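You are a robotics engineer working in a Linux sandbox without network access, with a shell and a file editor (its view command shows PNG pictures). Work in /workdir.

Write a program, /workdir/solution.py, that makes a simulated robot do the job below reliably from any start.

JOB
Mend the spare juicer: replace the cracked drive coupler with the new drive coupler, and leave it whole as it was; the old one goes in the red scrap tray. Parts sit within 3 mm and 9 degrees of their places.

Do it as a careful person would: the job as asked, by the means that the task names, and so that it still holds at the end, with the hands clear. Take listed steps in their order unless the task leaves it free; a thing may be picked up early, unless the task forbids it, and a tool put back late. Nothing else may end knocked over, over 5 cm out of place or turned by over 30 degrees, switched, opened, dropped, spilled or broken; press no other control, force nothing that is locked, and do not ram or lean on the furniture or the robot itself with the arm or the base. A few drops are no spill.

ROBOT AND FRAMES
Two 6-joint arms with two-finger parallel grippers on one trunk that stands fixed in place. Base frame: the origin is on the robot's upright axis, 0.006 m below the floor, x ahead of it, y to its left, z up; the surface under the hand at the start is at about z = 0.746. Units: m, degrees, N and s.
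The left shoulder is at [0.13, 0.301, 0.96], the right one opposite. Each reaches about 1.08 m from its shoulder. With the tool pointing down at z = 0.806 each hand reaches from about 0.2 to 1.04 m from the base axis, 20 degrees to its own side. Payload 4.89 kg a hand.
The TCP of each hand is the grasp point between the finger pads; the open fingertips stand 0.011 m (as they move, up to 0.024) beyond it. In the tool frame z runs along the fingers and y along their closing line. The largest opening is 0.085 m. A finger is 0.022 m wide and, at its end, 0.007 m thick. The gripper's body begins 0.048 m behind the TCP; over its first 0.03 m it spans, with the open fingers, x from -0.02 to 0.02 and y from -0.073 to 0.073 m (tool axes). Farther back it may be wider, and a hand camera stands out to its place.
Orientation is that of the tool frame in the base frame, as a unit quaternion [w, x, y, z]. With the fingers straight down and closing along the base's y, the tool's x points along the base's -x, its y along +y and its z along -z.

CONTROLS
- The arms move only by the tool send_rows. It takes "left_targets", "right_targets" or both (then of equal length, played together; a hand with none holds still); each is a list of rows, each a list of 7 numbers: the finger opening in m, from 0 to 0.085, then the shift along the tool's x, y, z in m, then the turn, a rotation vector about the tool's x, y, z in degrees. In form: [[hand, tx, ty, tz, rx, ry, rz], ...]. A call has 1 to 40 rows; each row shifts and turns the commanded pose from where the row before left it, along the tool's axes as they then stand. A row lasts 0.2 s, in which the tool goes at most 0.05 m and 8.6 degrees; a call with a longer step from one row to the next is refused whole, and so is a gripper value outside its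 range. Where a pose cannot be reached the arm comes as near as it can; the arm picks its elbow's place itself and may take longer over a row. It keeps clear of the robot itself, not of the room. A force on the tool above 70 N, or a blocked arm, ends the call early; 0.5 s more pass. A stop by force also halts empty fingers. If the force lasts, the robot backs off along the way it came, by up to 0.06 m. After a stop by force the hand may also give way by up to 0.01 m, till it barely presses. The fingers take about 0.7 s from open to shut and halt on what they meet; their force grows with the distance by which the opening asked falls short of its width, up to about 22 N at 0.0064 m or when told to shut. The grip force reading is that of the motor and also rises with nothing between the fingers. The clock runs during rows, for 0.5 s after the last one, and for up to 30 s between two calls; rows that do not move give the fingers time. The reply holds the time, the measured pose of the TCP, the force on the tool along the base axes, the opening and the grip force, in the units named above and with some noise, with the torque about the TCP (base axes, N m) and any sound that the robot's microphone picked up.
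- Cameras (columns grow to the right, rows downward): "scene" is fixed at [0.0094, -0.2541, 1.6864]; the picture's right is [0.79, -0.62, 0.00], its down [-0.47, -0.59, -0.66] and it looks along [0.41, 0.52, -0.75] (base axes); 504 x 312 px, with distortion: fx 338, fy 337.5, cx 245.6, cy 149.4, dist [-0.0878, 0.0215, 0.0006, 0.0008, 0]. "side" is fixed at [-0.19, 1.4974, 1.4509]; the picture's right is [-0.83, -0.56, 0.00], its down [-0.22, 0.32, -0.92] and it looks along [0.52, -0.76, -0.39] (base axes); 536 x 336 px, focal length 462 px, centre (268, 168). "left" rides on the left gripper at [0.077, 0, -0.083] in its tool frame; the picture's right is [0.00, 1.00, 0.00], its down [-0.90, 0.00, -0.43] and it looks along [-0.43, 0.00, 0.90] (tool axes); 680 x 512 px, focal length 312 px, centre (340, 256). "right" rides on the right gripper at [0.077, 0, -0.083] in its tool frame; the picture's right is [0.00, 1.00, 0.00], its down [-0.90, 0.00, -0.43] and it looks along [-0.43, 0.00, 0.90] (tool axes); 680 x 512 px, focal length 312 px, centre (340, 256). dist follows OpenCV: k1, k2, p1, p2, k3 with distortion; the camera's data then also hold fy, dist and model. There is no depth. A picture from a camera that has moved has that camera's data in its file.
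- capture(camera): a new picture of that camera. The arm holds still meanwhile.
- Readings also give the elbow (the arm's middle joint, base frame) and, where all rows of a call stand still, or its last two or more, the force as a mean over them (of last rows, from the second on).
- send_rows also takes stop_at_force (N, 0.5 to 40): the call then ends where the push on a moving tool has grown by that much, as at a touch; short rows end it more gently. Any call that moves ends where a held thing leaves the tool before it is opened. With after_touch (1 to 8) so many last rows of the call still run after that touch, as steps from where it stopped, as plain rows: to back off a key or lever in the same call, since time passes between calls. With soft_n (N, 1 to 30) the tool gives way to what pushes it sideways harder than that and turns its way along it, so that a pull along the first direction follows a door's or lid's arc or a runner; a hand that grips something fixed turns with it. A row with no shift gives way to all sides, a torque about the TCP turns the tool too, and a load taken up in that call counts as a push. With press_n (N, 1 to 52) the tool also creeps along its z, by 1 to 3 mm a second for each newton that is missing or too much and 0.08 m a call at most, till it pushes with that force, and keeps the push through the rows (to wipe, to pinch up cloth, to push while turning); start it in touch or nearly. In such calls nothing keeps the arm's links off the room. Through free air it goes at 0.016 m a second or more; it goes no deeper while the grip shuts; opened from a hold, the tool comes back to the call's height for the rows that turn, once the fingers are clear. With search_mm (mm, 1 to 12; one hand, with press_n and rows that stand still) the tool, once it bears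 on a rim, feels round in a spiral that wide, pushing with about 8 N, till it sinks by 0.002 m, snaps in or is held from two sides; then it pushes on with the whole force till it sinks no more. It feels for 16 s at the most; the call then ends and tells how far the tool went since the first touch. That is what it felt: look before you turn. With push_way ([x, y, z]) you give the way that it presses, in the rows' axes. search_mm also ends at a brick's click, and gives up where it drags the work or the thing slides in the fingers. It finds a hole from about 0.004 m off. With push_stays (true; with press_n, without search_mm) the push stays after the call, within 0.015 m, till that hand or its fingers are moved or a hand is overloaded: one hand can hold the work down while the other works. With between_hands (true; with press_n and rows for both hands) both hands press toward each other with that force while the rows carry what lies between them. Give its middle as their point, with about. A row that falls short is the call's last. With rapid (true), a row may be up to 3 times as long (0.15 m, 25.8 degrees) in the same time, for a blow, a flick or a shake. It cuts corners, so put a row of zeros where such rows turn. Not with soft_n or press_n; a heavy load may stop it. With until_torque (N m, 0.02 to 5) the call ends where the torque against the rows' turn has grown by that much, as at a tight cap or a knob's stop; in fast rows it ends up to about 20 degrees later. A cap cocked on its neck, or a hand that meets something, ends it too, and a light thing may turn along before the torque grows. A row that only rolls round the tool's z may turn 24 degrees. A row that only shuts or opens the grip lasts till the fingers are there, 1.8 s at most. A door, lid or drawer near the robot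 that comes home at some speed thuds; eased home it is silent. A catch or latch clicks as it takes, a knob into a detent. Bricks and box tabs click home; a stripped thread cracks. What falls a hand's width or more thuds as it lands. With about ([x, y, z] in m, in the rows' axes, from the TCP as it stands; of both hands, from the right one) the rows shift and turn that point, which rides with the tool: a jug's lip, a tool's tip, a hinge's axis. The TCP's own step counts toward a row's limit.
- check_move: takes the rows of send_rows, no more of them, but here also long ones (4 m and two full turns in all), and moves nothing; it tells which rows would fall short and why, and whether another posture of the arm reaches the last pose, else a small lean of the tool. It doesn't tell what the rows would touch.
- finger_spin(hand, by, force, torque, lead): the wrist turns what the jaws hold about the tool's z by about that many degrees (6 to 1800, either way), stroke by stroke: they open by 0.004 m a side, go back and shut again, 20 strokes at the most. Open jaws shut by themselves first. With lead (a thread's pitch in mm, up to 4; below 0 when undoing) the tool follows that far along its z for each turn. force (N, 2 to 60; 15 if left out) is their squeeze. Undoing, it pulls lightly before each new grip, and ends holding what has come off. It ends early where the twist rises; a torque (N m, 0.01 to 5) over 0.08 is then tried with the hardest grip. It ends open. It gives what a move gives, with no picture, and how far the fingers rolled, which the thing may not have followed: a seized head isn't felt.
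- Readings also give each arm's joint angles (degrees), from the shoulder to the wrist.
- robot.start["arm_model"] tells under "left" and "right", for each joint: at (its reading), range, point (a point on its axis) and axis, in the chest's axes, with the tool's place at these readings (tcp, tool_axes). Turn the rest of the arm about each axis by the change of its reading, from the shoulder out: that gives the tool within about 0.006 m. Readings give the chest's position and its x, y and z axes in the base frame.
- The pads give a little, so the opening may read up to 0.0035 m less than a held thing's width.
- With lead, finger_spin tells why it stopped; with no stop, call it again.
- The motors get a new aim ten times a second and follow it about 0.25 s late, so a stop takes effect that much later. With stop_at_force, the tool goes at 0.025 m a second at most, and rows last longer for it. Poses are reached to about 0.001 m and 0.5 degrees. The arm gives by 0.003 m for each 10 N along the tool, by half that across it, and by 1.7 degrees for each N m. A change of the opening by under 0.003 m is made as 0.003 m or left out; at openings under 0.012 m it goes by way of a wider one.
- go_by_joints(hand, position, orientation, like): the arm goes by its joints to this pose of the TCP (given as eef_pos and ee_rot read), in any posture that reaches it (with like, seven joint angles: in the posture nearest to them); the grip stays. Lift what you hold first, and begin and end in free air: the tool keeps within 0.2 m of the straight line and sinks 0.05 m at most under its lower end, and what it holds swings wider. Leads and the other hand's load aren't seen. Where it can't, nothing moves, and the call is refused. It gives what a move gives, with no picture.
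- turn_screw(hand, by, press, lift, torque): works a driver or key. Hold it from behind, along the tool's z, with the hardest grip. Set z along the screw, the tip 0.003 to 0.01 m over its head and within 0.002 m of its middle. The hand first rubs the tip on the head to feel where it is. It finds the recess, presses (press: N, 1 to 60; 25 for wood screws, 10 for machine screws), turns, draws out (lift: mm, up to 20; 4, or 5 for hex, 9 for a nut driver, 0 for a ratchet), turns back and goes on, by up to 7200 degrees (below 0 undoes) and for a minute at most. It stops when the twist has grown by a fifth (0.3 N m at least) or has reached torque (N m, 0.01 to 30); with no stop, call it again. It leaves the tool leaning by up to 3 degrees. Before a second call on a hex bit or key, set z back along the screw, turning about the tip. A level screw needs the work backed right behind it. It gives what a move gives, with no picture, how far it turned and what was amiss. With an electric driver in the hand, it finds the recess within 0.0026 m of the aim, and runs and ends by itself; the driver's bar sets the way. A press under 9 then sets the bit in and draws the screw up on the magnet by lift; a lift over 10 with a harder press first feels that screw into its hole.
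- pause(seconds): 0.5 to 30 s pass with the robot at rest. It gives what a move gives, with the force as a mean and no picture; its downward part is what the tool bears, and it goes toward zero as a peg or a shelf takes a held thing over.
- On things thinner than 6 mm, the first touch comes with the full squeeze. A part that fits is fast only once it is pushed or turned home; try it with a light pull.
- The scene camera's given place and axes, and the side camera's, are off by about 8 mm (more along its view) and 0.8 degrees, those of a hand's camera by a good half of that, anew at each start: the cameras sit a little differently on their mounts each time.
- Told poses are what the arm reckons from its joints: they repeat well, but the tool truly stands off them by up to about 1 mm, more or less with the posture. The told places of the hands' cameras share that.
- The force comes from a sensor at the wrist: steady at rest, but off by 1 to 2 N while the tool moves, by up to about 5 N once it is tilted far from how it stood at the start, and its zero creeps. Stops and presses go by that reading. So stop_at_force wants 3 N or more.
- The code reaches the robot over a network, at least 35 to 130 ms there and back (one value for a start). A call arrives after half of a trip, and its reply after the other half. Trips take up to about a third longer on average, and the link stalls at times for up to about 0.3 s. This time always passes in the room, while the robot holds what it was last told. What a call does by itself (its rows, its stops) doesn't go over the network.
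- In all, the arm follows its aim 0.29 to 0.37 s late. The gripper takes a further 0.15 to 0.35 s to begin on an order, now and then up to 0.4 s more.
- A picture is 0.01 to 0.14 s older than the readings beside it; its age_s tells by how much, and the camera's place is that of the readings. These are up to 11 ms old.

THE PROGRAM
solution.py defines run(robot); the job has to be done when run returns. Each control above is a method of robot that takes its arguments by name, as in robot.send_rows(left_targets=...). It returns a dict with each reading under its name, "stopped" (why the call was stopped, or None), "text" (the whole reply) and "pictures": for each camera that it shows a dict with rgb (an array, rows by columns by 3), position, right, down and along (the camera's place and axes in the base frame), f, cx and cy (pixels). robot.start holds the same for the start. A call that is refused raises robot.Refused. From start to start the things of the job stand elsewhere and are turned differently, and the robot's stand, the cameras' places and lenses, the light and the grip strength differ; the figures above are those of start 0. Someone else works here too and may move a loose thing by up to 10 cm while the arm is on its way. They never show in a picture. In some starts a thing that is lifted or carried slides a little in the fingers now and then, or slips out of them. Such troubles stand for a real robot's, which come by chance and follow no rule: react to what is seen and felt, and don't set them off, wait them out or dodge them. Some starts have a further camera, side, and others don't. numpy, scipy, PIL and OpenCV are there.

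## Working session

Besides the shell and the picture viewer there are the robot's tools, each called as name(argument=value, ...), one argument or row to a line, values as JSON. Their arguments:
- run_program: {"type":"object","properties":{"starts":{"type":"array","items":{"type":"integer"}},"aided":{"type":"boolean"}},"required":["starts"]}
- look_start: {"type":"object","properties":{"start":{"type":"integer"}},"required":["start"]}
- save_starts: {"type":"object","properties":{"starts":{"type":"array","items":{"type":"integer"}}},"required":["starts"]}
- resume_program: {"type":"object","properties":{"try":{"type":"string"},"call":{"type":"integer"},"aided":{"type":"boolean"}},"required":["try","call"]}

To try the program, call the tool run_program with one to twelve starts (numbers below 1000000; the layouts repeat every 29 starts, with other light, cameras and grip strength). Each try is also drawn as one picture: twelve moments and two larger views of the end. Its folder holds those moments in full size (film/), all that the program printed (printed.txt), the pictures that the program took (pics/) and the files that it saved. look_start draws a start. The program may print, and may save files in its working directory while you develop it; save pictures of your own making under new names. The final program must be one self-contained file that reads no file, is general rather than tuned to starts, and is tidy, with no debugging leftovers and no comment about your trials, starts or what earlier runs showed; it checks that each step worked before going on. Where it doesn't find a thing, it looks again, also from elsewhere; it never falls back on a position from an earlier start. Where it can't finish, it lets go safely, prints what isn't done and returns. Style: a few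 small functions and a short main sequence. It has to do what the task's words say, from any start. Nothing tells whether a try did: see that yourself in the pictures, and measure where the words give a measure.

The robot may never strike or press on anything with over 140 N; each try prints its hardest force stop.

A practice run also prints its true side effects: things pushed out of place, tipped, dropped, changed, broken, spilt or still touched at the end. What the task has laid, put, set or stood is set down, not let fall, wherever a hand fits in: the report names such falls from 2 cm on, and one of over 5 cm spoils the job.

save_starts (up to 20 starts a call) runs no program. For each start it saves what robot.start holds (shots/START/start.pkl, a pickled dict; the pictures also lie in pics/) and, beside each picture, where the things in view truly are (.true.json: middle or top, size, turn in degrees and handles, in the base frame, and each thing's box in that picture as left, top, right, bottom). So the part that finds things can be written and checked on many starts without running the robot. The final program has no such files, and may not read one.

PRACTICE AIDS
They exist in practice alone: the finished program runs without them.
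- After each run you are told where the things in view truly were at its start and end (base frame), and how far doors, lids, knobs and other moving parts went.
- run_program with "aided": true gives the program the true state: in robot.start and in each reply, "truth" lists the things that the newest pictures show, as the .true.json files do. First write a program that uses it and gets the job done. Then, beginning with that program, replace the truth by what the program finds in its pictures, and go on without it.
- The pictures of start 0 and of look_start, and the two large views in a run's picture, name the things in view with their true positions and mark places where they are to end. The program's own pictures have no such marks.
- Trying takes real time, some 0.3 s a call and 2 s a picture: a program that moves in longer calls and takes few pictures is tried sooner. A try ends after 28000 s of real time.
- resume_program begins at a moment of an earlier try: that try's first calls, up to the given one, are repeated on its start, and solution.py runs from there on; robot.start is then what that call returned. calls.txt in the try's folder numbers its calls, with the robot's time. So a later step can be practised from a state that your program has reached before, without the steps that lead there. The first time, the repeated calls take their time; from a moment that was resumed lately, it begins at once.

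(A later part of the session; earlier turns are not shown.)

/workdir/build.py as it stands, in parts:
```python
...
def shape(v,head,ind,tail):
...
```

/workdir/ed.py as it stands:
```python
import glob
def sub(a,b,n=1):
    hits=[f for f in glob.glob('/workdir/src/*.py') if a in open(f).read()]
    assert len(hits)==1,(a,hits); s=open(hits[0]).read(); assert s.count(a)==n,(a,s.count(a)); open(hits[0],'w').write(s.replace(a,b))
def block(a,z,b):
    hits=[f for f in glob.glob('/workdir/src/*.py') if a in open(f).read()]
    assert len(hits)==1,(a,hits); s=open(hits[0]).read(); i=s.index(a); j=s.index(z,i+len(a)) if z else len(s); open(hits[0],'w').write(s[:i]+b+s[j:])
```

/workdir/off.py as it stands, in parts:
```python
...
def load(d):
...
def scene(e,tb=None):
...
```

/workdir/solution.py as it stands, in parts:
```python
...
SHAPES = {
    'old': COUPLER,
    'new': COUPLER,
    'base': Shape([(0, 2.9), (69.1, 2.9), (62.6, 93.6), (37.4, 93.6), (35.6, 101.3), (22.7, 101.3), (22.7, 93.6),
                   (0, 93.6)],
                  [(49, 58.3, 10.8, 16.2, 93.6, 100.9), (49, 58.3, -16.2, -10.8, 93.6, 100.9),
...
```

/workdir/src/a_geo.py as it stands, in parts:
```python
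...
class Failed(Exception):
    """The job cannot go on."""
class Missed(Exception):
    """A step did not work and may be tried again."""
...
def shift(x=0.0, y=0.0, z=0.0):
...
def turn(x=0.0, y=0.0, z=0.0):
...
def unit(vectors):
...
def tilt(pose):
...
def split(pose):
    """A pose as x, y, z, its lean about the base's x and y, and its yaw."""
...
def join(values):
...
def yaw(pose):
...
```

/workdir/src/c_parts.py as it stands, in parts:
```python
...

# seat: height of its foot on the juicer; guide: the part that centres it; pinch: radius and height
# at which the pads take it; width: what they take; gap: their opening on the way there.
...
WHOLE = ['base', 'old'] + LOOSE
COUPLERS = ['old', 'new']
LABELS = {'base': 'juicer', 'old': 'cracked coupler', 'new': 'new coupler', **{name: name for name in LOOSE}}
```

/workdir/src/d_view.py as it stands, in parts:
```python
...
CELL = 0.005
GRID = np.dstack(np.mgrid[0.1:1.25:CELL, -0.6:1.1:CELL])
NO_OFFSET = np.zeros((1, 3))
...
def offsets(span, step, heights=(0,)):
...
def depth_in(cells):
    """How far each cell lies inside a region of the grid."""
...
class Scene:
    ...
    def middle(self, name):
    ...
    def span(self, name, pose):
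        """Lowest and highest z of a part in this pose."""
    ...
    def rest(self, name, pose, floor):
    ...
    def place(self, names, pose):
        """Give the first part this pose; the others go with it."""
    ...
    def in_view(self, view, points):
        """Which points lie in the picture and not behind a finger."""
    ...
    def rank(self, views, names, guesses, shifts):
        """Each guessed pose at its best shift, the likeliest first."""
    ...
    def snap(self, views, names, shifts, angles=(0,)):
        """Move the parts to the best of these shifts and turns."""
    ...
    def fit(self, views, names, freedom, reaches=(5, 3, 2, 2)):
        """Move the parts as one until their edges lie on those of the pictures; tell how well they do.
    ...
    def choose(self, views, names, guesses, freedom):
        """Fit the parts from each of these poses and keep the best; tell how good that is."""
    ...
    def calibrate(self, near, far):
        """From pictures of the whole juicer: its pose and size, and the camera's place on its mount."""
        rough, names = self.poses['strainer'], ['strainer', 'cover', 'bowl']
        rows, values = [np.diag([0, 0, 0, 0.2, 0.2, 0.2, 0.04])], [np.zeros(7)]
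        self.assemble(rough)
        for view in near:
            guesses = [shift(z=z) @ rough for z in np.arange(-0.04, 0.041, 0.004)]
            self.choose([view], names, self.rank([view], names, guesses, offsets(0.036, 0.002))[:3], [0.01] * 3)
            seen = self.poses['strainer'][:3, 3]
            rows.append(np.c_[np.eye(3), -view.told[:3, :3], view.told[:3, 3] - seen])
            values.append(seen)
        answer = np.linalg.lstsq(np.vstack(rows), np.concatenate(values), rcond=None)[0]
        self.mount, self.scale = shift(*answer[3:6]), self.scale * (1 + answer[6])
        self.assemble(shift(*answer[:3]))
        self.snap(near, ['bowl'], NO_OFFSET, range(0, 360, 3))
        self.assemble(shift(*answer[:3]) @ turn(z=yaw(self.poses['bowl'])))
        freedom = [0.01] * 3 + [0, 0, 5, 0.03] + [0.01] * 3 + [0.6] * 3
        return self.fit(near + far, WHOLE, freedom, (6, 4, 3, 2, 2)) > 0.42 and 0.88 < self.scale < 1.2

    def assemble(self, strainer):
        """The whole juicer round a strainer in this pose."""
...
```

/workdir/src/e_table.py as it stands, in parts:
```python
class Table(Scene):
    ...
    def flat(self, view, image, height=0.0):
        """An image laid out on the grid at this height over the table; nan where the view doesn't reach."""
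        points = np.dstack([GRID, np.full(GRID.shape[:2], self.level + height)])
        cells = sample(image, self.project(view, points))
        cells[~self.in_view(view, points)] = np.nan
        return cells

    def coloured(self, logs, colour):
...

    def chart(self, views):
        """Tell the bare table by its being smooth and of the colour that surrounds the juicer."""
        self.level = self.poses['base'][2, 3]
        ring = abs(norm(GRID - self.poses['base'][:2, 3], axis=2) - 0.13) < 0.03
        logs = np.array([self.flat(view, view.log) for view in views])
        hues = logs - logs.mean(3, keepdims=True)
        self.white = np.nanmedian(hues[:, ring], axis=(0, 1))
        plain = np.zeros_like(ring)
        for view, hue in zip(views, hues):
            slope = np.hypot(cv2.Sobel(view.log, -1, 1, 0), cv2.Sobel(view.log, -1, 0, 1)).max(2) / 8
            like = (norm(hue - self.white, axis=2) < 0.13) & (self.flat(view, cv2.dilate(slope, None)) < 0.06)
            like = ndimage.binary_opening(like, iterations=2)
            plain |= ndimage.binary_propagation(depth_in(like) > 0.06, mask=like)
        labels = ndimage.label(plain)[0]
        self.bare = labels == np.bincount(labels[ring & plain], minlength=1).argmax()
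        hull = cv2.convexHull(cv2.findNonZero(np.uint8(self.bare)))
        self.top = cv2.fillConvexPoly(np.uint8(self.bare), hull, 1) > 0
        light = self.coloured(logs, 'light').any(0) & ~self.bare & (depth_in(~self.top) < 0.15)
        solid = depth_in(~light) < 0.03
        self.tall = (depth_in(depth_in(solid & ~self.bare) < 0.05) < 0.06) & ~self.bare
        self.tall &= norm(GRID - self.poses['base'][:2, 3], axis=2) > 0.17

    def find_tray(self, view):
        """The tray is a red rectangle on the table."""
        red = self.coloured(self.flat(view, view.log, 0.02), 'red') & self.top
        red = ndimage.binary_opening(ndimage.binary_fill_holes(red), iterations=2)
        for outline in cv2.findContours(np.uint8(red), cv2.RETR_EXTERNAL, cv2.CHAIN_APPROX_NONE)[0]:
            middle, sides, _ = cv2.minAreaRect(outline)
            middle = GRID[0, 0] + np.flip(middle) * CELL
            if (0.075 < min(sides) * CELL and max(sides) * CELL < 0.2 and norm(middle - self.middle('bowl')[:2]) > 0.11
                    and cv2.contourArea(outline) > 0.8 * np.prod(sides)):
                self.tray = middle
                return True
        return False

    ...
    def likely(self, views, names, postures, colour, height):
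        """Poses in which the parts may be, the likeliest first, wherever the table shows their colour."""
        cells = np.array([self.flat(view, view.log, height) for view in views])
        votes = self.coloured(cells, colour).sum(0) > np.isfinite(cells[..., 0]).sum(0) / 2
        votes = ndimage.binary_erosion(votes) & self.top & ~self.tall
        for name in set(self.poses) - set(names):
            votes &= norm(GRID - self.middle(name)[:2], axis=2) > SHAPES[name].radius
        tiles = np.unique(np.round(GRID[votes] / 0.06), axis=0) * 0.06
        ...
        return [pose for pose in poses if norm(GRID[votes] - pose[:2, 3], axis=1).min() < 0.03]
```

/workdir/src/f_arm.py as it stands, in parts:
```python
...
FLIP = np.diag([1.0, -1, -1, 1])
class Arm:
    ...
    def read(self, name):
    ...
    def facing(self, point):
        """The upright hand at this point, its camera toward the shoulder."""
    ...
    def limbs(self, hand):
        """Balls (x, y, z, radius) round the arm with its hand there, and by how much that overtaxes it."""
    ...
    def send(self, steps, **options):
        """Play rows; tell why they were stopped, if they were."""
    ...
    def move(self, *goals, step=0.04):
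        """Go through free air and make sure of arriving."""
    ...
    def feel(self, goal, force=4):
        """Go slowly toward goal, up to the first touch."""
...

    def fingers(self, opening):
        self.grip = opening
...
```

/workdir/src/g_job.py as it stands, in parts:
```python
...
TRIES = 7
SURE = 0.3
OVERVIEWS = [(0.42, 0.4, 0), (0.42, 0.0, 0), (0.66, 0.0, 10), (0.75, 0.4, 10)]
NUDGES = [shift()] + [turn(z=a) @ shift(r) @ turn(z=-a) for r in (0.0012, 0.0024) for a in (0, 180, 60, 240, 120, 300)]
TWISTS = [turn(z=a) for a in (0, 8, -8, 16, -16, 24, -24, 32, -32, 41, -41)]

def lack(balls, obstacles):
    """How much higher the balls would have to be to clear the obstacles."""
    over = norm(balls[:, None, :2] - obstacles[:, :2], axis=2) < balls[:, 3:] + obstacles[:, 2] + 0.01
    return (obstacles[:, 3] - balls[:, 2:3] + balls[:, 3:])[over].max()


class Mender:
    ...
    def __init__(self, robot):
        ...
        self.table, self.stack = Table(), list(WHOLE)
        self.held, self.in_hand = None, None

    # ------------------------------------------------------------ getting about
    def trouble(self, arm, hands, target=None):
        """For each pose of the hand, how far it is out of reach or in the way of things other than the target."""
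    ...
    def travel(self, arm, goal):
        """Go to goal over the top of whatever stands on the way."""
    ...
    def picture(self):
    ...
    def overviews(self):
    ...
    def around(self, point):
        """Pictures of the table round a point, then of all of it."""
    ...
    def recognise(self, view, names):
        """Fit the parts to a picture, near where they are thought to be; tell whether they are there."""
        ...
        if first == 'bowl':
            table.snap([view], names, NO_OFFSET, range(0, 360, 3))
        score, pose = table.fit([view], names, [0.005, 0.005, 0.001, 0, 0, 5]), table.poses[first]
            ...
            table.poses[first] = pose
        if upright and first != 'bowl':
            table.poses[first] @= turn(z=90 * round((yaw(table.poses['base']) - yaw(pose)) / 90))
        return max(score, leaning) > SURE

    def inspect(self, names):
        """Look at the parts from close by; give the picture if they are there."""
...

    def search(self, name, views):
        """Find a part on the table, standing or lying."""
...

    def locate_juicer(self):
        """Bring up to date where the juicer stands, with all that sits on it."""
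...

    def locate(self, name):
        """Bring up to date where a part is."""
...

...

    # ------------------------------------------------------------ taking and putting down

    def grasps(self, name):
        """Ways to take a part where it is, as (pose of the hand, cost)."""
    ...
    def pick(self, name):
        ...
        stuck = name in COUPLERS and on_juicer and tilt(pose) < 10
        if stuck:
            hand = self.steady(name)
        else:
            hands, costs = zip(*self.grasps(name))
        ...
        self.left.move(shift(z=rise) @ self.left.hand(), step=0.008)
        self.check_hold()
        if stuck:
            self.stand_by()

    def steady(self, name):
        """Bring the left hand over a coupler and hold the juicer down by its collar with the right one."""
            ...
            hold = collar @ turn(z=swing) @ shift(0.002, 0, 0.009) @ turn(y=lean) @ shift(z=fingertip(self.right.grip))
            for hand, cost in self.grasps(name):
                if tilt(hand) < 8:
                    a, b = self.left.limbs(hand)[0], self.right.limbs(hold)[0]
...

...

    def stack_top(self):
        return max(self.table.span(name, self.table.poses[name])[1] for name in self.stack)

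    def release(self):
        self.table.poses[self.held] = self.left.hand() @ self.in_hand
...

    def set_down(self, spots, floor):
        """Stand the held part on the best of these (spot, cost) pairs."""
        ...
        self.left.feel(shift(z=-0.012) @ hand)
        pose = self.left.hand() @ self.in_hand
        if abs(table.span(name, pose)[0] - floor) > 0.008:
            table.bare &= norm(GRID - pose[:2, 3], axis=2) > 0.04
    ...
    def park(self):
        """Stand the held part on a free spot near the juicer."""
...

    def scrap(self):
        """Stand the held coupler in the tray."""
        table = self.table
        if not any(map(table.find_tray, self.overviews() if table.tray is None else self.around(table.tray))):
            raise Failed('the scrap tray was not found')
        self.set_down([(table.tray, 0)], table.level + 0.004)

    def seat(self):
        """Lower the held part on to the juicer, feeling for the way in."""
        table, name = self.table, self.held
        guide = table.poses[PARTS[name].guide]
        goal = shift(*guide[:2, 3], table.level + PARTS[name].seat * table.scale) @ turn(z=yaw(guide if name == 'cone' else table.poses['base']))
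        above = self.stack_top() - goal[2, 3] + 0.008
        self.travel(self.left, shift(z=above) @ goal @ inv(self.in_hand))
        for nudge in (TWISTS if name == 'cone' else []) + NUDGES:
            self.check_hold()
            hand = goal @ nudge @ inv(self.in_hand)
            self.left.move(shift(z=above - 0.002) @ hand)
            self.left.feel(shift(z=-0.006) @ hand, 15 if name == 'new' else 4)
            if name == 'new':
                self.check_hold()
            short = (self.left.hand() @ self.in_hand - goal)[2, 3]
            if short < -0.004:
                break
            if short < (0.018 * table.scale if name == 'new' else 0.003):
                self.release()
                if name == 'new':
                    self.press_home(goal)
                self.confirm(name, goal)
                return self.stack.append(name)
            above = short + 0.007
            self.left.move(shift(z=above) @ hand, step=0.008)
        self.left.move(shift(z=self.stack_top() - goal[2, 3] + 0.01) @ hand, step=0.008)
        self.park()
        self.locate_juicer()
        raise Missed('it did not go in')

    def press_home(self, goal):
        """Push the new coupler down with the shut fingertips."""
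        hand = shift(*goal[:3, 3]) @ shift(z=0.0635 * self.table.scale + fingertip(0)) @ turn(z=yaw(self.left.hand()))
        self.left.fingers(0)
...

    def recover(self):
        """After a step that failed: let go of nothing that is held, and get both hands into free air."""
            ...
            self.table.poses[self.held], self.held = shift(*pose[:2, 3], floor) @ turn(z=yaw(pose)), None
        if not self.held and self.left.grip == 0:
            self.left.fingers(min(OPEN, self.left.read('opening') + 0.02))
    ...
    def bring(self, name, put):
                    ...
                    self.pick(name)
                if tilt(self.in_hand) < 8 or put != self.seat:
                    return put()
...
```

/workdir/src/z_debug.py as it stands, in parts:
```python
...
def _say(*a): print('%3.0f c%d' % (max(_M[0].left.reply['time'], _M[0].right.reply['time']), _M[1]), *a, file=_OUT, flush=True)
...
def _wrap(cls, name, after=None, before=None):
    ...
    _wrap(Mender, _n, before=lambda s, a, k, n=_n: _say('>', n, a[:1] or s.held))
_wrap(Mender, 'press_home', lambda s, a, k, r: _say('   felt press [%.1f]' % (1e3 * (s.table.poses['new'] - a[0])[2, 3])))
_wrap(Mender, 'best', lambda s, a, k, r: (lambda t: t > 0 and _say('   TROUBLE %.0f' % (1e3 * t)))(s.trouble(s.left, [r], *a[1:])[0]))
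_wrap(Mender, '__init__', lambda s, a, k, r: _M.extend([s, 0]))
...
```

View /workdir/pics/m.png

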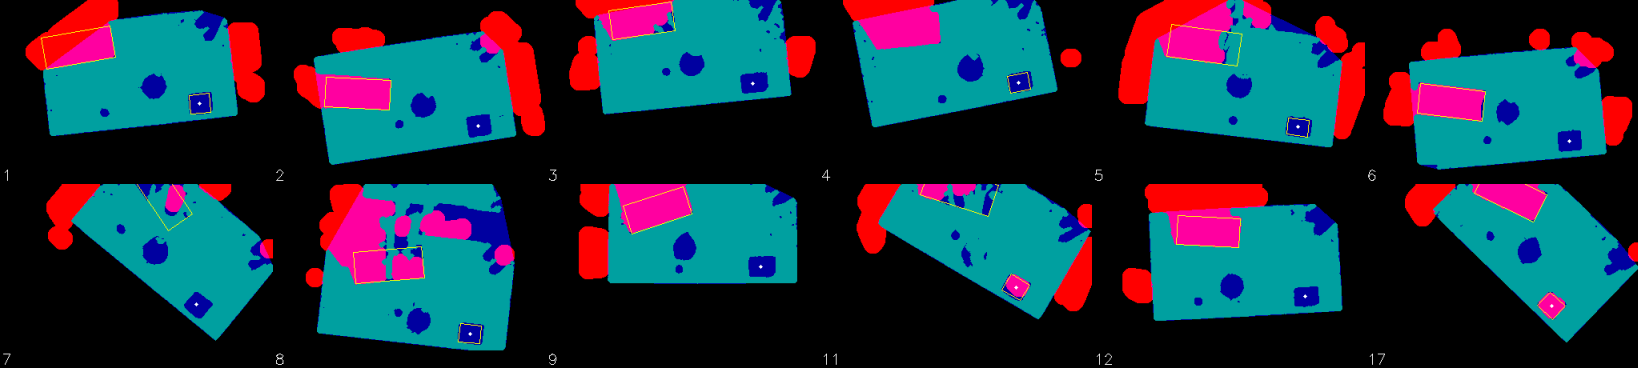

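```bash
cd /workdir && cat > e3.py <<'E'
from ed import *
sub("""        cells[~self.in_view(view, points)] = np.nan
        return cells
""","""        cells[~self.in_view(view, points) | (unit(view.told[:3, 3] - points)[..., 2] < 0.5)] = np.nan
        return cells
""")
block("    def chart(self","    def find_tray",'''    def chart(self, views):
        """Tell the bare table by its being smooth and of the colour that surrounds the juicer."""
        self.level, apart = self.poses['base'][2, 3], norm(GRID - self.poses['base'][:2, 3], axis=2)
        ring, cells = abs(apart - 0.13) < 0.03, []
        for view in views:
            slope = np.hypot(cv2.Sobel(view.log, -1, 1, 0), cv2.Sobel(view.log, -1, 0, 1)).max(2) / 8
            image = np.dstack([view.log, cv2.dilate(slope, None)])
            cells.append(self.flat(view, image))
            cells[-1][self.behind(view, 'base') | self.behind(view, 'strainer')] = np.nan
        logs, slopes = np.array(cells)[..., :3], np.array(cells)[..., 3]
        hues = logs - logs.mean(3, keepdims=True)
        self.white = np.nanmedian(hues[:, ring], axis=(0, 1))
        plain = np.zeros_like(ring)
        for like in (norm(hues - self.white, axis=3) < 0.13) & (slopes < 0.06):
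            like = ndimage.binary_opening(like, iterations=2)
            plain |= ndimage.binary_propagation(depth_in(like) > 0.06, mask=like)
        labels = ndimage.label(plain)[0]
        self.bare = labels == np.bincount(labels[ring & plain], minlength=1).argmax()
        hull = cv2.convexHull(cv2.findNonZero(np.uint8(self.bare)))
        self.top = cv2.fillConvexPoly(np.uint8(self.bare), hull, 1) > 0
        taken = ~self.bare & (apart > 0.1) & (self.top | self.mostly(logs, 'light') & (depth_in(~self.top) < 0.15))
        self.tall = (depth_in(depth_in(depth_in(~taken) < 0.015) < 0.055) < 0.07) & ~self.bare

    def behind(self, view, name):
        """The cells that a ball round this part hides from the view."""
        eye, points = view.told[:3, 3], np.dstack([GRID, np.full(GRID.shape[:2], self.level)])
        return norm(np.cross(unit(points - eye), self.middle(name) - eye), axis=2) < 1.3 * SHAPES[name].radius * self.scale

''')
sub("""    def chart(self""",'''    def mostly(self, logs, colour):
        """The cells that have this colour in most of the views that show them."""
        return self.coloured(logs, colour).sum(0) > np.isfinite(logs[..., 0]).sum(0) / 2

    def chart(self''')
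sub("""        cells = np.array([self.flat(view, view.log, height) for view in views])
        votes = self.coloured(cells, colour).sum(0) > np.isfinite(cells[..., 0]).sum(0) / 2
""","""        votes = self.mostly(np.array([self.flat(view, view.log, height) for view in views]), colour)
""")
sub("""                self.tray = middle
""","""                self.tray, self.tall = middle, self.tall & (norm(GRID - middle, axis=2) > 0.13)
""")
sub("""        self.snap(near, ['bowl'], NO_OFFSET, range(0, 360, 3))
        self.assemble(shift(*answer[:3]) @ turn(z=yaw(self.poses['bowl'])))
        freedom = [0.01] * 3 + [0, 0, 5, 0.03] + [0.01] * 3 + [0.6] * 3
        return self.fit(near + far, WHOLE, freedom, (6, 4, 3, 2, 2)) > 0.42 and 0.88 < self.scale < 1.2
""","""        for _ in range(2):
            self.find_spout(near)
            self.assemble(shift(*self.poses['strainer'][:3, 3]) @ turn(z=yaw(self.poses['bowl'])))
            score = self.fit(near + far, WHOLE, [0.01] * 3 + [0, 0, 5, 0.03] + [0.01] * 3 + [0.6] * 3)
        return score > 0.42 and 0.88 < self.scale < 1.2

    def find_spout(self, views):
        \"\"\"Turn the bowl to where the pictures show its spout.\"\"\"
        guesses = [self.poses['bowl'] @ turn(z=angle) for angle in range(0, 360, 2)]
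        self.choose(views, ['bowl'], self.rank(views, ['bowl'], guesses, NO_OFFSET)[:8], [0.002, 0.002, 0.001, 0, 0, 5])
""")
sub("table.snap([view], names, NO_OFFSET, range(0, 360, 3))","table.find_spout([view])")
E
python3 e3.py; python3 t16.py 014; OMP_NUM_THREADS=1 python3 t15.py 014_start3 014_start9 014_start11
```

```text
start3 True 0.54/880 s 1.053/1.051 [-0.37 -0.28  0.42  0.    0.   -0.53] [-0.84 -6.72  4.86  0.17  0.31  0.06] 35s
start9 True 0.53/867 s 0.997/0.989 [ 1.34  0.41 -0.1   0.    0.    0.6 ] [0.27 0.63 1.83 0.04 0.12 0.02] 35s
start11 True 0.53/876 s 1.076/1.077 [-0.4  -0.5  -0.19  0.    0.    0.31] [-2.65 -0.29  4.34 -0.15  0.52  0.11] 34s
```

View /workdir/pics/m.png

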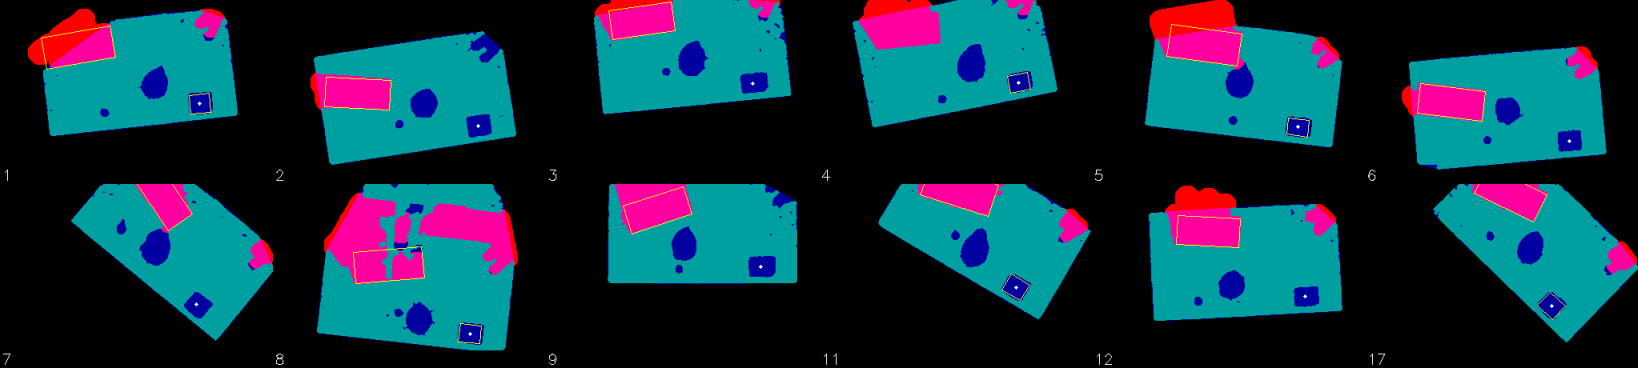

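```bash
cd /workdir && cat > t17.py <<'E'
from off import *
import sys
for d in sorted([f[5:] for a in sys.argv[1:] for f in glob.glob(f'runs/{a}*')],key=lambda d:int(d.split('start')[1])):
    log,tb=load(d); sc=scene(log[7]); vs=[view(e) for e in log[:7]]; sc.chart(vs); any(map(sc.find_tray,vs[:4])); o=[]
    core=(depth_in(sc.bare)>.03)&(depth_in(~sc.tall)>.15)
    for v,e in zip(vs,log):
        g=sc.flat(v,np.dstack([v.log.mean(2),(v.tone**2-20).mean(2)])); g[sc.behind(v,'base')|sc.behind(v,'strainer')]=np.nan
        f=lambda m,p:'%3.0f/%.1f'%tuple(np.nanpercentile(g[m],p,axis=0)[::-1]) if np.isfinite(g[m]).sum()>300 else '   -   '
        o.append(f(core,97)+' '+f(sc.tall&(GRID[...,1]>.1),70))
    print('%2s'%d[9:],' | '.join(o[:5]))
E
python3 t17.py 014 013_start10 013_start0
```

```text
 0  86/0.4 211/1.2 |  93/0.5 192/1.1 |  92/0.4 194/1.1 |  93/0.4 199/1.1 |  86/0.4 201/1.2
 1 162/0.5 231/0.8 | 163/0.5 223/0.7 | 147/0.4 218/0.8 | 171/0.5 234/0.8 | 147/0.4 219/0.8
 2 135/0.4 219/0.9 | 119/0.4 200/0.9 | 108/0.3 196/0.8 | 100/0.2 183/0.8 | 107/0.4 205/1.0
 3 163/0.4 235/0.7 | 154/0.4    -    | 170/0.5 221/0.7 | 177/0.5 236/0.7 | 131/0.4 206/0.8
 4 133/0.4 242/0.9 | 123/0.4    -    | 133/0.4 221/0.9 | 141/0.5 227/0.9 | 115/0.4 232/1.0
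 5 126/0.4 226/0.9 | 124/0.5 214/1.0 | 114/0.3 228/1.0 | 129/0.4 232/1.0 | 102/0.4 222/1.1
 6 113/0.5 209/1.0 |  95/0.4 199/1.1 |  94/0.3 205/1.0 |  96/0.3 194/0.9 |  91/0.4 202/1.1
 7 110/0.3 193/0.9 | 121/0.4    -    | 113/0.4 177/0.8 | 124/0.3 197/0.8 | 104/0.4 179/0.9
 8 148/0.5 198/0.8 | 132/0.4 198/0.8 | 251/1.0 212/0.8 | 252/0.9 203/0.6 | 142/0.5 221/0.9
 9 112/0.3 212/0.9 | 130/0.4 235/0.9 | 136/0.5 227/0.9 | 130/0.4 215/0.9 | 119/0.3 224/0.9
10 157/0.3 204/0.6 | 156/0.4    -    | 195/0.4 233/0.6 | 185/0.5 212/0.6 | 163/0.5 221/0.8
11  99/0.2 220/1.0 | 112/0.3 217/0.9 | 114/0.4 212/1.0 | 121/0.3 227/0.9 | 104/0.3 200/0.9
12 110/0.5 176/0.9 | 120/0.5 185/0.9 | 102/0.3 192/0.9 |  89/0.2 181/0.9 | 106/0.4 187/0.9
17 141/0.3 218/0.7 | 159/0.4 220/0.7 | 138/0.4 202/0.7 | 157/0.4 218/0.7 | 139/0.4 217/0.8
```

```bash
cd /workdir && cat > e4.py <<'E'
from ed import *
sub("& (slopes < 0.06):","& (slopes < 0.06) & (logs.mean(3) < 0.5):")
block("# seat: height of","LOOSE = ","""# seat: height of its foot on the juicer; guide: the part that centres it; twist: the angle it may be off
# and still go in; sure: how well its edges have to match; pinch: radius and height at which the pads
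# take it; width: what they take; gap: their opening on the way there.
Part = namedtuple('Part', 'seat guide twist colour sure pinch width gap')
PARTS = {
    'old': Part(0.0936, 'base', 3, 'warm', 0.42, (0, 0.037), 0.015, 0.036),
    'new': Part(0.0936, 'base', 3, 'blue', 0.42, (0, 0.021), 0.015, 0.036),
    'bowl': Part(0.0936, 'base', 1.3, 'warm', 0.52, (0.0638, 0.037), 0.005, 0.03),
    'strainer': Part(0.1321, 'bowl', 1, 'light', 0.52, (0.0584, 0.031), 0.004, 0.028),
    'cone': Part(0.1376, 'new', 8, 'light', 0.32, (0, 0.016), 0.05, 0.075),
    'cover': Part(0.1505, 'strainer', 1, 'light', 0.38, (0, 0.064), 0.024, 0.05),
}
""")
block("SURE = 0.3","OVERVIEWS","")
block("NUDGES = ","\n\ndef lack","")
sub("def lack(",'''def nudges(twist):
    """Small shifts and turns with which to feel for a seat, the likeliest first."""
    yield shift()
    for step in range(1, 6):
        yield from (turn(z=step * twist), turn(z=-step * twist))
        if step < 3:
            yield from (turn(z=way) @ shift(0.0011 * step) @ turn(z=-way) for way in (0, 180, 60, 240, 120, 300))


def lack(''')
sub("    def fingers(self",'''    def press(self, force, **options):
        """Push straight down with this force."""
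        down = -(self.hand() @ FLIP)[2, :3]
        self.send(np.zeros((16, 6)), press_n=force, push_way=down.tolist(), **options)

    def fingers(self''')
sub("        if upright and first != 'bowl':","        if upright and first in COUPLERS:")
sub("max(score, leaning) > SURE","max(score, leaning) > PARTS[first].sure")
block("    def search(self","    def locate_juicer",'''    def search(self, name, views, aloft=False):
        """Find a part, standing or lying, on the table or, if aloft, on the juicer."""
        table, names, part = self.table, [name], PARTS[name]
        postures = [turn(z=yaw(table.poses['base']) + angle) for angle in ((0, 30, 60) if name in COUPLERS else (0,))]
        if name in ('cone', *COUPLERS):
            postures += [turn(z=angle) @ turn(y=102 if name in COUPLERS else 95) @ shift(z=-0.025) for angle in range(0, 360, 20)]
        postures = [table.rest(name, posture, table.level) for posture in postures]
        perches = [shift(*table.poses['base'][:2, 3], part.seat * table.scale + rise) @ posture
                   for rise in np.arange(0, 0.025, 0.006) for posture in postures if aloft]
        for view in views:
            guesses = table.likely([view], names, postures, part.colour, 0.02)[:6]
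            guesses += table.rank([view], names, perches, offsets(0.048, 0.003))[:3]
            if table.choose([view], names, guesses, [0.005, 0.005, 0.001, 1, 1, 10]) > 0.3 and self.inspect(names):
                return
        raise Failed(f'the {LABELS[name]} was not found')

''')
block("    def locate(self, name)","    # ------------------------------------------------------------ taking",'''    def locate_tray(self):
        table = self.table
        if not any(map(table.find_tray, self.overviews() if table.tray is None else self.around(table.tray))):
            raise Failed('the scrap tray was not found')

    def locate(self, name):
        """Bring up to date where a part is."""
        last, dropped, self.dropped = self.table.middle(name), self.dropped, False
        if name in self.stack:
            self.locate_juicer()
        elif dropped or not self.inspect([name]):
            self.search(name, self.around(last), aloft=norm((last - self.table.middle('base'))[:2]) < 0.1)

    def confirm(self, name, pose):
        """Make sure that a part stands where it was put; give the picture that shows it."""
        self.table.poses[name] = pose
        view = self.inspect([name])
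        if not view or norm((self.table.poses[name] - pose)[:3, 3]) > 0.01 or tilt(self.table.poses[name]) > 5:
            self.table.poses[name] = pose
            raise Missed('it did not stay where it was put')
        return view

    def check_hold(self):
        """See how the held part sits in the fingers; tell whether that could be made out."""
        if self.left.read('opening') < 0.4 * PARTS[self.held].width:
            raise Missed('it slipped out of the fingers')
        view, names = self.picture(), [self.held]
        self.table.place(names, view.hand @ self.in_hand)
        self.table.snap([view], names, offsets(0.004, 0.001, np.arange(-0.01, 0.006, 0.001)))
        seen = self.table.fit([view], names, [0.002, 0.002, 0.003, 2, 2, 4]) > 0.27
        if seen:
            self.in_hand = inv(view.hand) @ self.table.poses[self.held]
        return seen

''')
sub("        self.held, self.in_hand = None, None\n","        self.held, self.in_hand, self.dropped = None, None, False\n")
sub("""        self.check_hold()
        if stuck:
""","""        if stuck:
            self.left.move(shift(z=0.05) @ self.left.hand())
""")
block("            for hand, cost in self.grasps(name):\n                if tilt(hand) < 8","    def stack_top",'''            holds = [hold, hold @ shift(z=0.14)]
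            balls = np.vstack([self.right.limbs(pose)[0] for pose in holds])
            cost = 300 * self.trouble(self.right, holds, collar[:, 3]).max() + abs(swing) / 100
            for hand, _ in self.grasps(name):
                if tilt(hand) < 8:
                    own = self.left.limbs(hand)[0]
                    crowding = np.maximum(0, 0.025 + own[:, 3:] + balls[:, 3] - norm(own[:, None, :3] - balls[:, :3], axis=2))
                    options.append((cost + 300 * self.trouble(self.left, [hand], collar[:, 3])[0] + 30 * crowding.sum(), hand, hold))
        _, hand, hold = min(options, key=lambda option: option[0])
        self.travel(self.left, hand @ shift(z=0.1))
        self.travel(self.right, shift(z=0.02) @ hold @ shift(z=0.14))
        self.right.move(shift(z=0.012) @ hold, step=0.015)
        if not self.right.feel(shift(z=-0.012) @ hold):
            raise Missed('the right hand did not find the juicer')
        self.right.press(42, push_stays=True)
        return hand

    def stand_by(self):
        """Take the right hand out of the left one's way."""
        if tilt(self.right.hand()) > 30:
            self.right.move(shift(z=0.015) @ self.right.hand(), step=0.008)
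            self.right.move(self.right.hand() @ shift(z=0.14), step=0.02)
        self.travel(self.right, self.right.facing(self.right.shoulder + (0.3, -0.2, 0.24)))

''')
sub("""        self.check_hold()
        self.left.feel(shift(z=-0.012) @ hand)
        pose = self.left.hand() @ self.in_hand
        if abs(table.span(name, pose)[0] - floor) > 0.008:
""","""        known = self.check_hold()
        self.lower(shift(z=-0.012) @ hand)
        pose = self.left.hand() @ self.in_hand
        if known and abs(table.span(name, pose)[0] - floor) > 0.008:
""")
sub("    def release(self):",'''    def lower(self, hand):
        """Lower the held part until it bears on something."""
        width = self.left.read('opening')
        self.left.feel(hand)
        if self.left.read('opening') < 0.8 * width - 0.001:
            raise Missed('it slipped in the fingers')

    def release(self):''')
block("    def scrap(self)","    def recover(",'''    def scrap(self):
        """Stand the cracked coupler in the tray."""
        self.locate_tray()
        self.set_down([(self.table.tray, 0)], self.table.level + 0.004)
        self.locate_tray()
        if norm(self.table.middle('old')[:2] - self.table.tray) > 0.04:
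            raise Missed('it is not in the tray')

    def seat(self):
        """Lower the held part on to the juicer, feeling for the way in."""
        table, name, part = self.table, self.held, PARTS[self.held]
        guide = table.poses[part.guide]
        goal = shift(*guide[:2, 3], table.level + part.seat * table.scale)
        goal @= turn(z=yaw(guide if name == 'cone' else table.poses['base']))
        above = clear = self.stack_top() - goal[2, 3] + 0.015
        self.travel(self.left, shift(z=clear) @ goal @ inv(self.in_hand))
        for nudge in nudges(part.twist):
            if not self.check_hold():
                break
            hand = goal @ nudge @ inv(self.in_hand)
            self.left.move(shift(z=above - 0.002) @ hand)
            self.lower(shift(z=-0.006) @ hand)
            if name == 'new' and 0.012 < (self.left.hand() - hand)[2, 3] < 0.032:
                self.left.press(52)
                self.check_hold()
            short = (self.left.hand() @ self.in_hand - goal)[2, 3]
            if short < -0.004:
                break
            if short < 0.003:
                self.release()
                self.recognise(self.confirm(name, goal), self.stack)
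                return self.stack.append(name)
            above = short + 0.007
            self.left.move(shift(z=above) @ hand, step=0.008)
        self.left.move(shift(z=clear) @ self.left.hand(), step=0.008)
        self.park()
        self.locate_juicer()
        raise Missed('it did not go in')

''')
block("            pose = self.left.hand() @ self.in_hand\n            on_juicer = norm((pose - self.table","        if not self.held and self.left.grip","""            self.table.poses[self.held] = self.table.rest(self.held, self.left.hand() @ self.in_hand, self.table.level)
            self.held, self.dropped = None, True
""")
sub("if tilt(self.in_hand) < 8 or put != self.seat:","if self.check_hold() and tilt(self.in_hand) < 8 or put != self.seat:")
sub("""            if name == 'new':
                mender.locate_juicer()
""","""            if name == 'new':
                mender.locate_juicer()
""")
block("_wrap(Mender, 'press_home'","_wrap(Mender, 'best'","_wrap(Mender, 'release', before=lambda s, a, k: s.held == 'new' and _say('   felt press [%.1f]' % (1e3 * ((s.left.hand() @ s.in_hand)[2, 3] - s.table.level - .0936 * s.table.scale))))\n")
E
python3 e4.py && python3 build.py && python3 t16.py 014_start8 014_start3 014_start1 013_start10
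```

```text
1028 lines
```

View /workdir/pics/m.png

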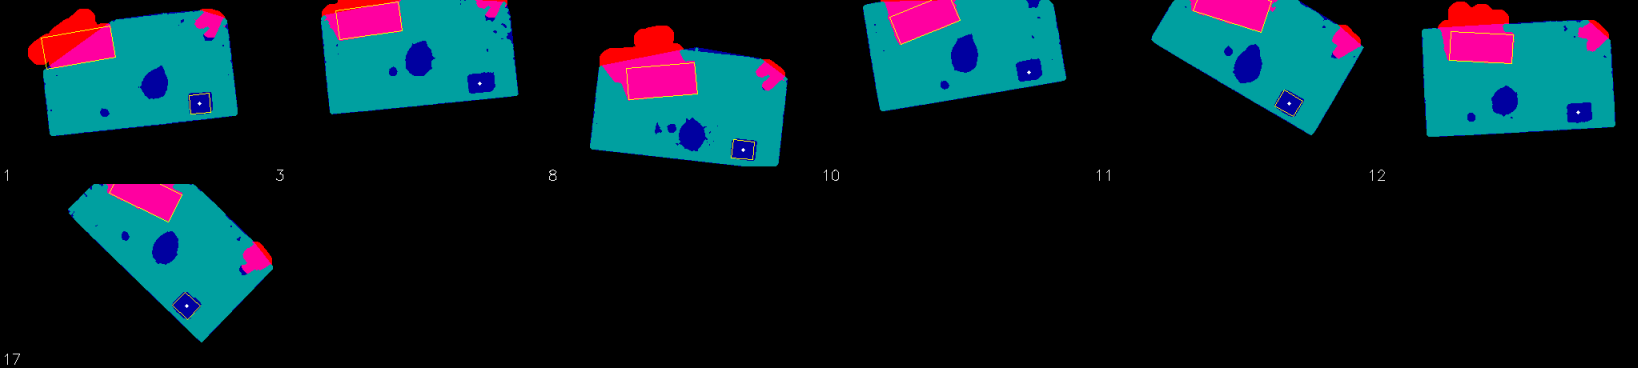

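```bash
cd /workdir && python3 -c "
from ed import *
sub('''        self.tall = (depth_in(depth_in(depth_in(~taken) < 0.015) < 0.055) < 0.07) & ~self.bare
''','''        broad = depth_in(depth_in(~taken) < 0.015) > 0.075
        self.tall = (depth_in(~broad) < 0.095) & ~self.bare & (apart > 0.1)
''')
sub('0.1:1.25:CELL','0.1:1.35:CELL')" && python3 build.py
```

```text
1029 lines
```

run_program(
  starts=[12,11,17,3,5,13,14,15],
  aided=true,
)

```text
start 12: the program ran to its end; ended at 1617 s after 1053 calls; force stops 0; side effects: none; picture: runs/015_start12/film.png
truly, at the start (base frame, m): spare juicer middle [0.61, 0.227, 0.804], turned -49.0 degrees; new drive coupler middle [0.512, 0.436, 0.778], turned -27.0 degrees; juicer bowl middle [0.599, 0.217, 0.87], turned -49.0 degrees; pulp strainer middle [0.61, 0.227, 0.899], turned -49.0 degrees; reamer cone middle [0.61, 0.227, 0.915], turned -49.0 degrees; juicer cover middle [0.61, 0.227, 0.937], turned -49.0 degrees; scrap tray top [0.545, -0.229, 0.75], turned -87.0 degrees; red scrap tray middle [0.545, -0.229, 0.76], turned -87.0 degrees; spare juicer leaflet middle [0.953, 0.378, 0.87], turned -93.0 degrees
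truly, at the end (base frame, m): spare juicer middle [0.61, 0.227, 0.804], turned -49.0 degrees; new drive coupler middle [0.611, 0.227, 0.875], turned -48.0 degrees; juicer bowl middle [0.598, 0.217, 0.87], turned -47.0 degrees; pulp strainer middle [0.609, 0.227, 0.899], turned -48.0 degrees; reamer cone middle [0.761, 0.12, 0.774], turned -63.0 degrees; juicer cover middle [0.61, 0.001, 0.782], turned -49.0 degrees; cracked drive coupler middle [0.546, -0.233, 0.782], turned -48.0 degrees; scrap tray top [0.545, -0.229, 0.75], turned -87.0 degrees
cracked coupler: stopped in row 3 (right hand): the held thing left the tool; the commanded pose is now the measured one; trying again
strainer: the fingers met something; trying again
cone: it did not go in; trying again
cone: it did not go in; trying again
cone: it did not go in; trying again
cone: it did not go in; trying again
cone: it did not go in; trying again
cone: it did not go in; trying again
cone: it did not go in; trying again
Stopped: the cone could not be put in its place. cone not fitted; cover not fitted

start 11: the program ran to its end; ended at 1190 s after 745 calls; force stops 0; side effects: none; picture: runs/015_start11/film.png
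truly, at the start (base frame, m): spare juicer middle [0.813, 0.132, 0.796], turned -105.0 degrees; new drive coupler middle [0.922, 0.249, 0.769], turned -50.0 degrees; juicer bowl middle [0.798, 0.136, 0.864], turned -105.0 degrees; pulp strainer middle [0.813, 0.132, 0.894], turned -105.0 degrees; reamer cone middle [0.813, 0.132, 0.911], turned -105.0 degrees; juicer cover middle [0.813, 0.132, 0.935], turned -105.0 degrees; scrap tray top [0.604, -0.125, 0.738], turned -120.0 degrees; red scrap tray middle [0.604, -0.125, 0.749], turned -120.0 degrees
truly, at the end (base frame, m): spare juicer middle [0.813, 0.132, 0.796], turned -105.0 degrees; new drive coupler middle [0.813, 0.132, 0.869], turned -14.0 degrees; juicer bowl middle [0.797, 0.136, 0.864], turned -104.0 degrees; pulp strainer middle [0.813, 0.132, 0.894], turned -103.0 degrees; reamer cone middle [0.67, 0.029, 0.763], turned -91.0 degrees; juicer cover middle [0.878, 0.361, 0.773], turned -100.0 degrees; cracked drive coupler middle [0.606, -0.128, 0.772], turned -106.0 degrees; scrap tray top [0.604, -0.127, 0.738], turned -121.0 degrees
cracked coupler: the right arm fell short; trying again
cone: it did not go in; trying again
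cone: it did not go in; trying again
cone: it did not go in; trying again
cone: the fingers met something; trying again
cone: the fingers met something; trying again
cone: it did not go in; trying again
cone: it did not go in; trying again
Stopped: the cone could not be put in its place. cone not fitted; cover not fitted

start 17: the program ran to its end; ended at 1558 s after 962 calls; force stops 0; side effects: none; picture: runs/015_start17/film.png
truly, at the start (base frame, m): spare juicer middle [0.824, 0.077, 0.797], turned -154.0 degrees; new drive coupler middle [0.92, 0.319, 0.772], turned -42.0 degrees; juicer bowl middle [0.817, 0.09, 0.86], turned -154.0 degrees; pulp strainer middle [0.824, 0.077, 0.887], turned -154.0 degrees; reamer cone middle [0.824, 0.077, 0.903], turned -154.0 degrees; juicer cover middle [0.824, 0.077, 0.924], turned -154.0 degrees; scrap tray top [0.489, -0.06, 0.744], turned -134.0 degrees; juice glass middle [0.711, -0.421, 0.794], turned -134.0 degrees; red scrap tray middle [0.489, -0.06, 0.755], turned -134.0 degrees
truly, at the end (base frame, m): spare juicer middle [0.824, 0.077, 0.797], turned -154.0 degrees; new drive coupler middle [0.824, 0.077, 0.864], turned -65.0 degrees; juicer bowl middle [0.818, 0.09, 0.86], turned -155.0 degrees; pulp strainer middle [0.824, 0.077, 0.887], turned -157.0 degrees; reamer cone middle [0.761, 0.24, 0.767], turned -168.0 degrees; juicer cover middle [0.64, 0.061, 0.775], turned -154.0 degrees; cracked drive coupler middle [0.492, -0.062, 0.776], turned -154.0 degrees; scrap tray top [0.489, -0.06, 0.744], turned -134.0 degrees
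cracked coupler: the right arm fell short; trying again
strainer: stopped in row 7 (left hand): the held thing left the tool; the commanded pose is now the measured one; trying again
cone: it did not go in; trying again
cone: it did not go in; trying again
cone: it did not go in; trying again
cone: it did not go in; trying again
cone: it did not go in; trying again
cone: it did not go in; trying again
cone: it did not go in; trying again
Stopped: the cone could not be put in its place. cone not fitted; cover not fitted

start 3: the program ran to its end; ended at 1239 s after 754 calls; force stops 1, the hardest at 70 N; side effects: none; picture: runs/015_start3/film.png
truly, at the start (base frame, m): spare juicer middle [0.85, 0.193, 0.8], turned -4.0 degrees; new drive coupler middle [0.798, 0.35, 0.773], turned -123.0 degrees; juicer bowl middle [0.849, 0.178, 0.867], turned -4.0 degrees; pulp strainer middle [0.85, 0.193, 0.897], turned -4.0 degrees; reamer cone middle [0.85, 0.193, 0.913], turned -4.0 degrees; juicer cover middle [0.85, 0.193, 0.936], turned -4.0 degrees; scrap tray top [0.73, -0.191, 0.744], turned -84.0 degrees; red scrap tray middle [0.73, -0.191, 0.754], turned -84.0 degrees
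truly, at the end (base frame, m): spare juicer middle [0.817, 0.204, 0.8], turned -5.0 degrees; new drive coupler middle [0.817, 0.204, 0.875], turned -101.0 degrees; juicer bowl middle [0.815, 0.189, 0.867], turned -4.0 degrees; pulp strainer middle [0.815, 0.204, 0.897], turned -6.0 degrees; reamer cone middle [0.669, 0.241, 0.768], turned 13.0 degrees; juicer cover middle [0.819, 0.51, 0.777], turned -4.0 degrees; cracked drive coupler middle [0.728, -0.187, 0.777], turned -8.0 degrees; scrap tray top [0.73, -0.191, 0.744], turned -84.0 degrees
cracked coupler: stopped in row 4 (right hand): the held thing left the tool; the commanded pose is now the measured one; trying again
cracked coupler: it did not come down on a free spot; trying again
cracked coupler: it did not come down on a free spot; trying again
cone: it did not go in; trying again
cone: it did not go in; trying again
cone: it did not go in; trying again
cone: the left arm fell short; trying again
cone: stopped in row 4 (left hand): the force on the tool passed its limit at 70 N (the readings are from after the stop); the commanded pose is now the measured one; trying again
cone: it did not go in; trying again
Stopped: the cone could not be put in its place. cone not fitted; cover not fitted

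start 5: the program ran to its end; ended at 1501 s after 970 calls; force stops 0; side effects: none; picture: runs/015_start5/film.png
truly, at the start (base frame, m): spare juicer middle [0.717, 0.182, 0.796], turned -83.0 degrees; new drive coupler middle [0.494, 0.221, 0.769], turned 87.0 degrees; juicer bowl middle [0.701, 0.18, 0.866], turned -83.0 degrees; pulp strainer middle [0.717, 0.182, 0.897], turned -83.0 degrees; reamer cone middle [0.717, 0.182, 0.914], turned -83.0 degrees; juicer cover middle [0.717, 0.182, 0.938], turned -83.0 degrees; scrap tray top [0.454, -0.182, 0.738], turned -97.0 degrees; red scrap tray middle [0.454, -0.182, 0.749], turned -97.0 degrees
truly, at the end (base frame, m): spare juicer middle [0.717, 0.182, 0.796], turned -83.0 degrees; new drive coupler middle [0.717, 0.181, 0.871], turned 97.0 degrees; juicer bowl middle [0.7, 0.18, 0.866], turned -82.0 degrees; pulp strainer middle [0.715, 0.182, 0.897], turned -83.0 degrees; reamer cone middle [0.55, 0.091, 0.764], turned -67.0 degrees; juicer cover middle [0.7, 0.42, 0.773], turned -83.0 degrees; cracked drive coupler middle [0.455, -0.186, 0.773], turned -83.0 degrees; scrap tray top [0.454, -0.182, 0.738], turned -97.0 degrees; spare juicer leaflet middle [0.968, 0.402, 0.875], turned -98.0 degrees
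cracked coupler: the right arm fell short; trying again
strainer: the fingers did not get it; trying again
cone: it did not go in; trying again
cone: it did not go in; trying again
cone: it did not go in; trying again
cone: it did not go in; trying again
cone: it did not go in; trying again
cone: it did not go in; trying again
cone: it did not go in; trying again
Stopped: the cone could not be put in its place. cone not fitted; cover not fitted

start 13: the program ran to its end; ended at 1508 s after 959 calls; force stops 0; side effects: none; picture: runs/015_start13/film.png
truly, at the start (base frame, m): spare juicer middle [0.503, 0.285, 0.803], turned -114.0 degrees; new drive coupler middle [0.564, 0.524, 0.775], turned -4.0 degrees; juicer bowl middle [0.489, 0.291, 0.872], turned -114.0 degrees; pulp strainer middle [0.503, 0.285, 0.903], turned -114.0 degrees; reamer cone middle [0.503, 0.285, 0.92], turned -114.0 degrees; juicer cover middle [0.503, 0.285, 0.943], turned -114.0 degrees; scrap tray top [0.378, -0.097, 0.744], turned -95.0 degrees; red scrap tray middle [0.378, -0.097, 0.755], turned -95.0 degrees; spare juicer leaflet middle [0.764, 0.608, 0.865], turned -102.0 degrees; juice glass middle [0.777, -0.237, 0.791], turned -95.0 degrees
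truly, at the end (base frame, m): spare juicer middle [0.503, 0.285, 0.803], turned -114.0 degrees; new drive coupler middle [0.504, 0.285, 0.877], turned -24.0 degrees; juicer bowl middle [0.489, 0.291, 0.872], turned -114.0 degrees; pulp strainer middle [0.504, 0.285, 0.903], turned -115.0 degrees; reamer cone middle [0.521, 0.061, 0.77], turned -111.0 degrees; juicer cover middle [0.669, 0.121, 0.779], turned -115.0 degrees; cracked drive coupler middle [0.378, -0.1, 0.779], turned -114.0 degrees; scrap tray top [0.378, -0.097, 0.744], turned -95.0 degrees
cracked coupler: stopped in row 3 (right hand): the held thing left the tool; the commanded pose is now the measured one; trying again
cone: it did not go in; trying again
cone: it did not go in; trying again
cone: it did not go in; trying again
cone: it did not go in; trying again
cone: it did not go in; trying again
cone: it did not go in; trying again
cone: it did not go in; trying again
Stopped: the cone could not be put in its place. cone not fitted; cover not fitted

start 14: the program ran to its end; ended at 1516 s after 951 calls; force stops 0; side effects: none; picture: runs/015_start14/film.png
truly, at the start (base frame, m): spare juicer middle [0.641, 0.196, 0.793], turned -115.0 degrees; new drive coupler middle [0.444, 0.241, 0.766], turned 50.0 degrees; juicer bowl middle [0.627, 0.203, 0.862], turned -115.0 degrees; pulp strainer middle [0.641, 0.196, 0.892], turned -115.0 degrees; reamer cone middle [0.641, 0.196, 0.909], turned -115.0 degrees; juicer cover middle [0.641, 0.196, 0.932], turned -115.0 degrees; scrap tray top [0.4, -0.113, 0.735], turned -93.0 degrees; spare juicer leaflet middle [0.852, 0.555, 0.873], turned -81.0 degrees; red scrap tray middle [0.4, -0.113, 0.746], turned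 -93.0 degrees
truly, at the end (base frame, m): spare juicer middle [0.641, 0.195, 0.793], turned -114.0 degrees; new drive coupler middle [0.641, 0.195, 0.867], turned 65.0 degrees; juicer bowl middle [0.627, 0.202, 0.862], turned -113.0 degrees; pulp strainer middle [0.641, 0.195, 0.892], turned -117.0 degrees; reamer cone middle [0.646, -0.002, 0.761], turned -128.0 degrees; juicer cover middle [0.581, 0.42, 0.77], turned -115.0 degrees; cracked drive coupler middle [0.399, -0.115, 0.769], turned -116.0 degrees; scrap tray top [0.4, -0.113, 0.735], turned -93.0 degrees
cone: it did not go in; trying again
cone: it did not go in; trying again
cone: it did not go in; trying again
cone: it did not go in; trying again
cone: it did not go in; trying again
cone: it did not go in; trying again
cone: it did not go in; trying again
Stopped: the cone could not be put in its place. cone not fitted; cover not fitted

start 15: the program ran to its end; ended at 1474 s after 950 calls; force stops 0; side effects: none; picture: runs/015_start15/film.png
truly, at the start (base frame, m): spare juicer middle [0.538, 0.188, 0.794], turned -10.0 degrees; new drive coupler middle [0.383, 0.254, 0.768], turned 78.0 degrees; juicer bowl middle [0.536, 0.173, 0.86], turned -10.0 degrees; pulp strainer middle [0.538, 0.188, 0.889], turned -10.0 degrees; reamer cone middle [0.538, 0.188, 0.906], turned -10.0 degrees; juicer cover middle [0.538, 0.188, 0.928], turned -10.0 degrees; scrap tray top [0.486, -0.202, 0.739], turned -82.0 degrees; red scrap tray middle [0.486, -0.202, 0.749], turned -82.0 degrees; spare juicer leaflet middle [0.831, 0.43, 0.875], turned -89.0 degrees
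truly, at the end (base frame, m): spare juicer middle [0.538, 0.188, 0.794], turned -10.0 degrees; new drive coupler middle [0.538, 0.188, 0.865], turned 80.0 degrees; juicer bowl middle [0.554, 0.191, 0.86], turned 103.0 degrees; pulp strainer middle [0.539, 0.188, 0.889], turned -10.0 degrees; reamer cone middle [0.43, 0.357, 0.763], turned 7.0 degrees; juicer cover middle [0.699, 0.03, 0.772], turned -10.0 degrees; cracked drive coupler middle [0.485, -0.204, 0.772], turned -11.0 degrees; scrap tray top [0.486, -0.202, 0.739], turned -82.0 degrees
cone: it did not go in; trying again
cone: it did not go in; trying again
cone: it did not go in; trying again
cone: it did not go in; trying again
cone: it did not go in; trying again
cone: it did not go in; trying again
cone: it did not go in; trying again
Stopped: the cone could not be put in its place. cone not fitted; cover not fitted
```

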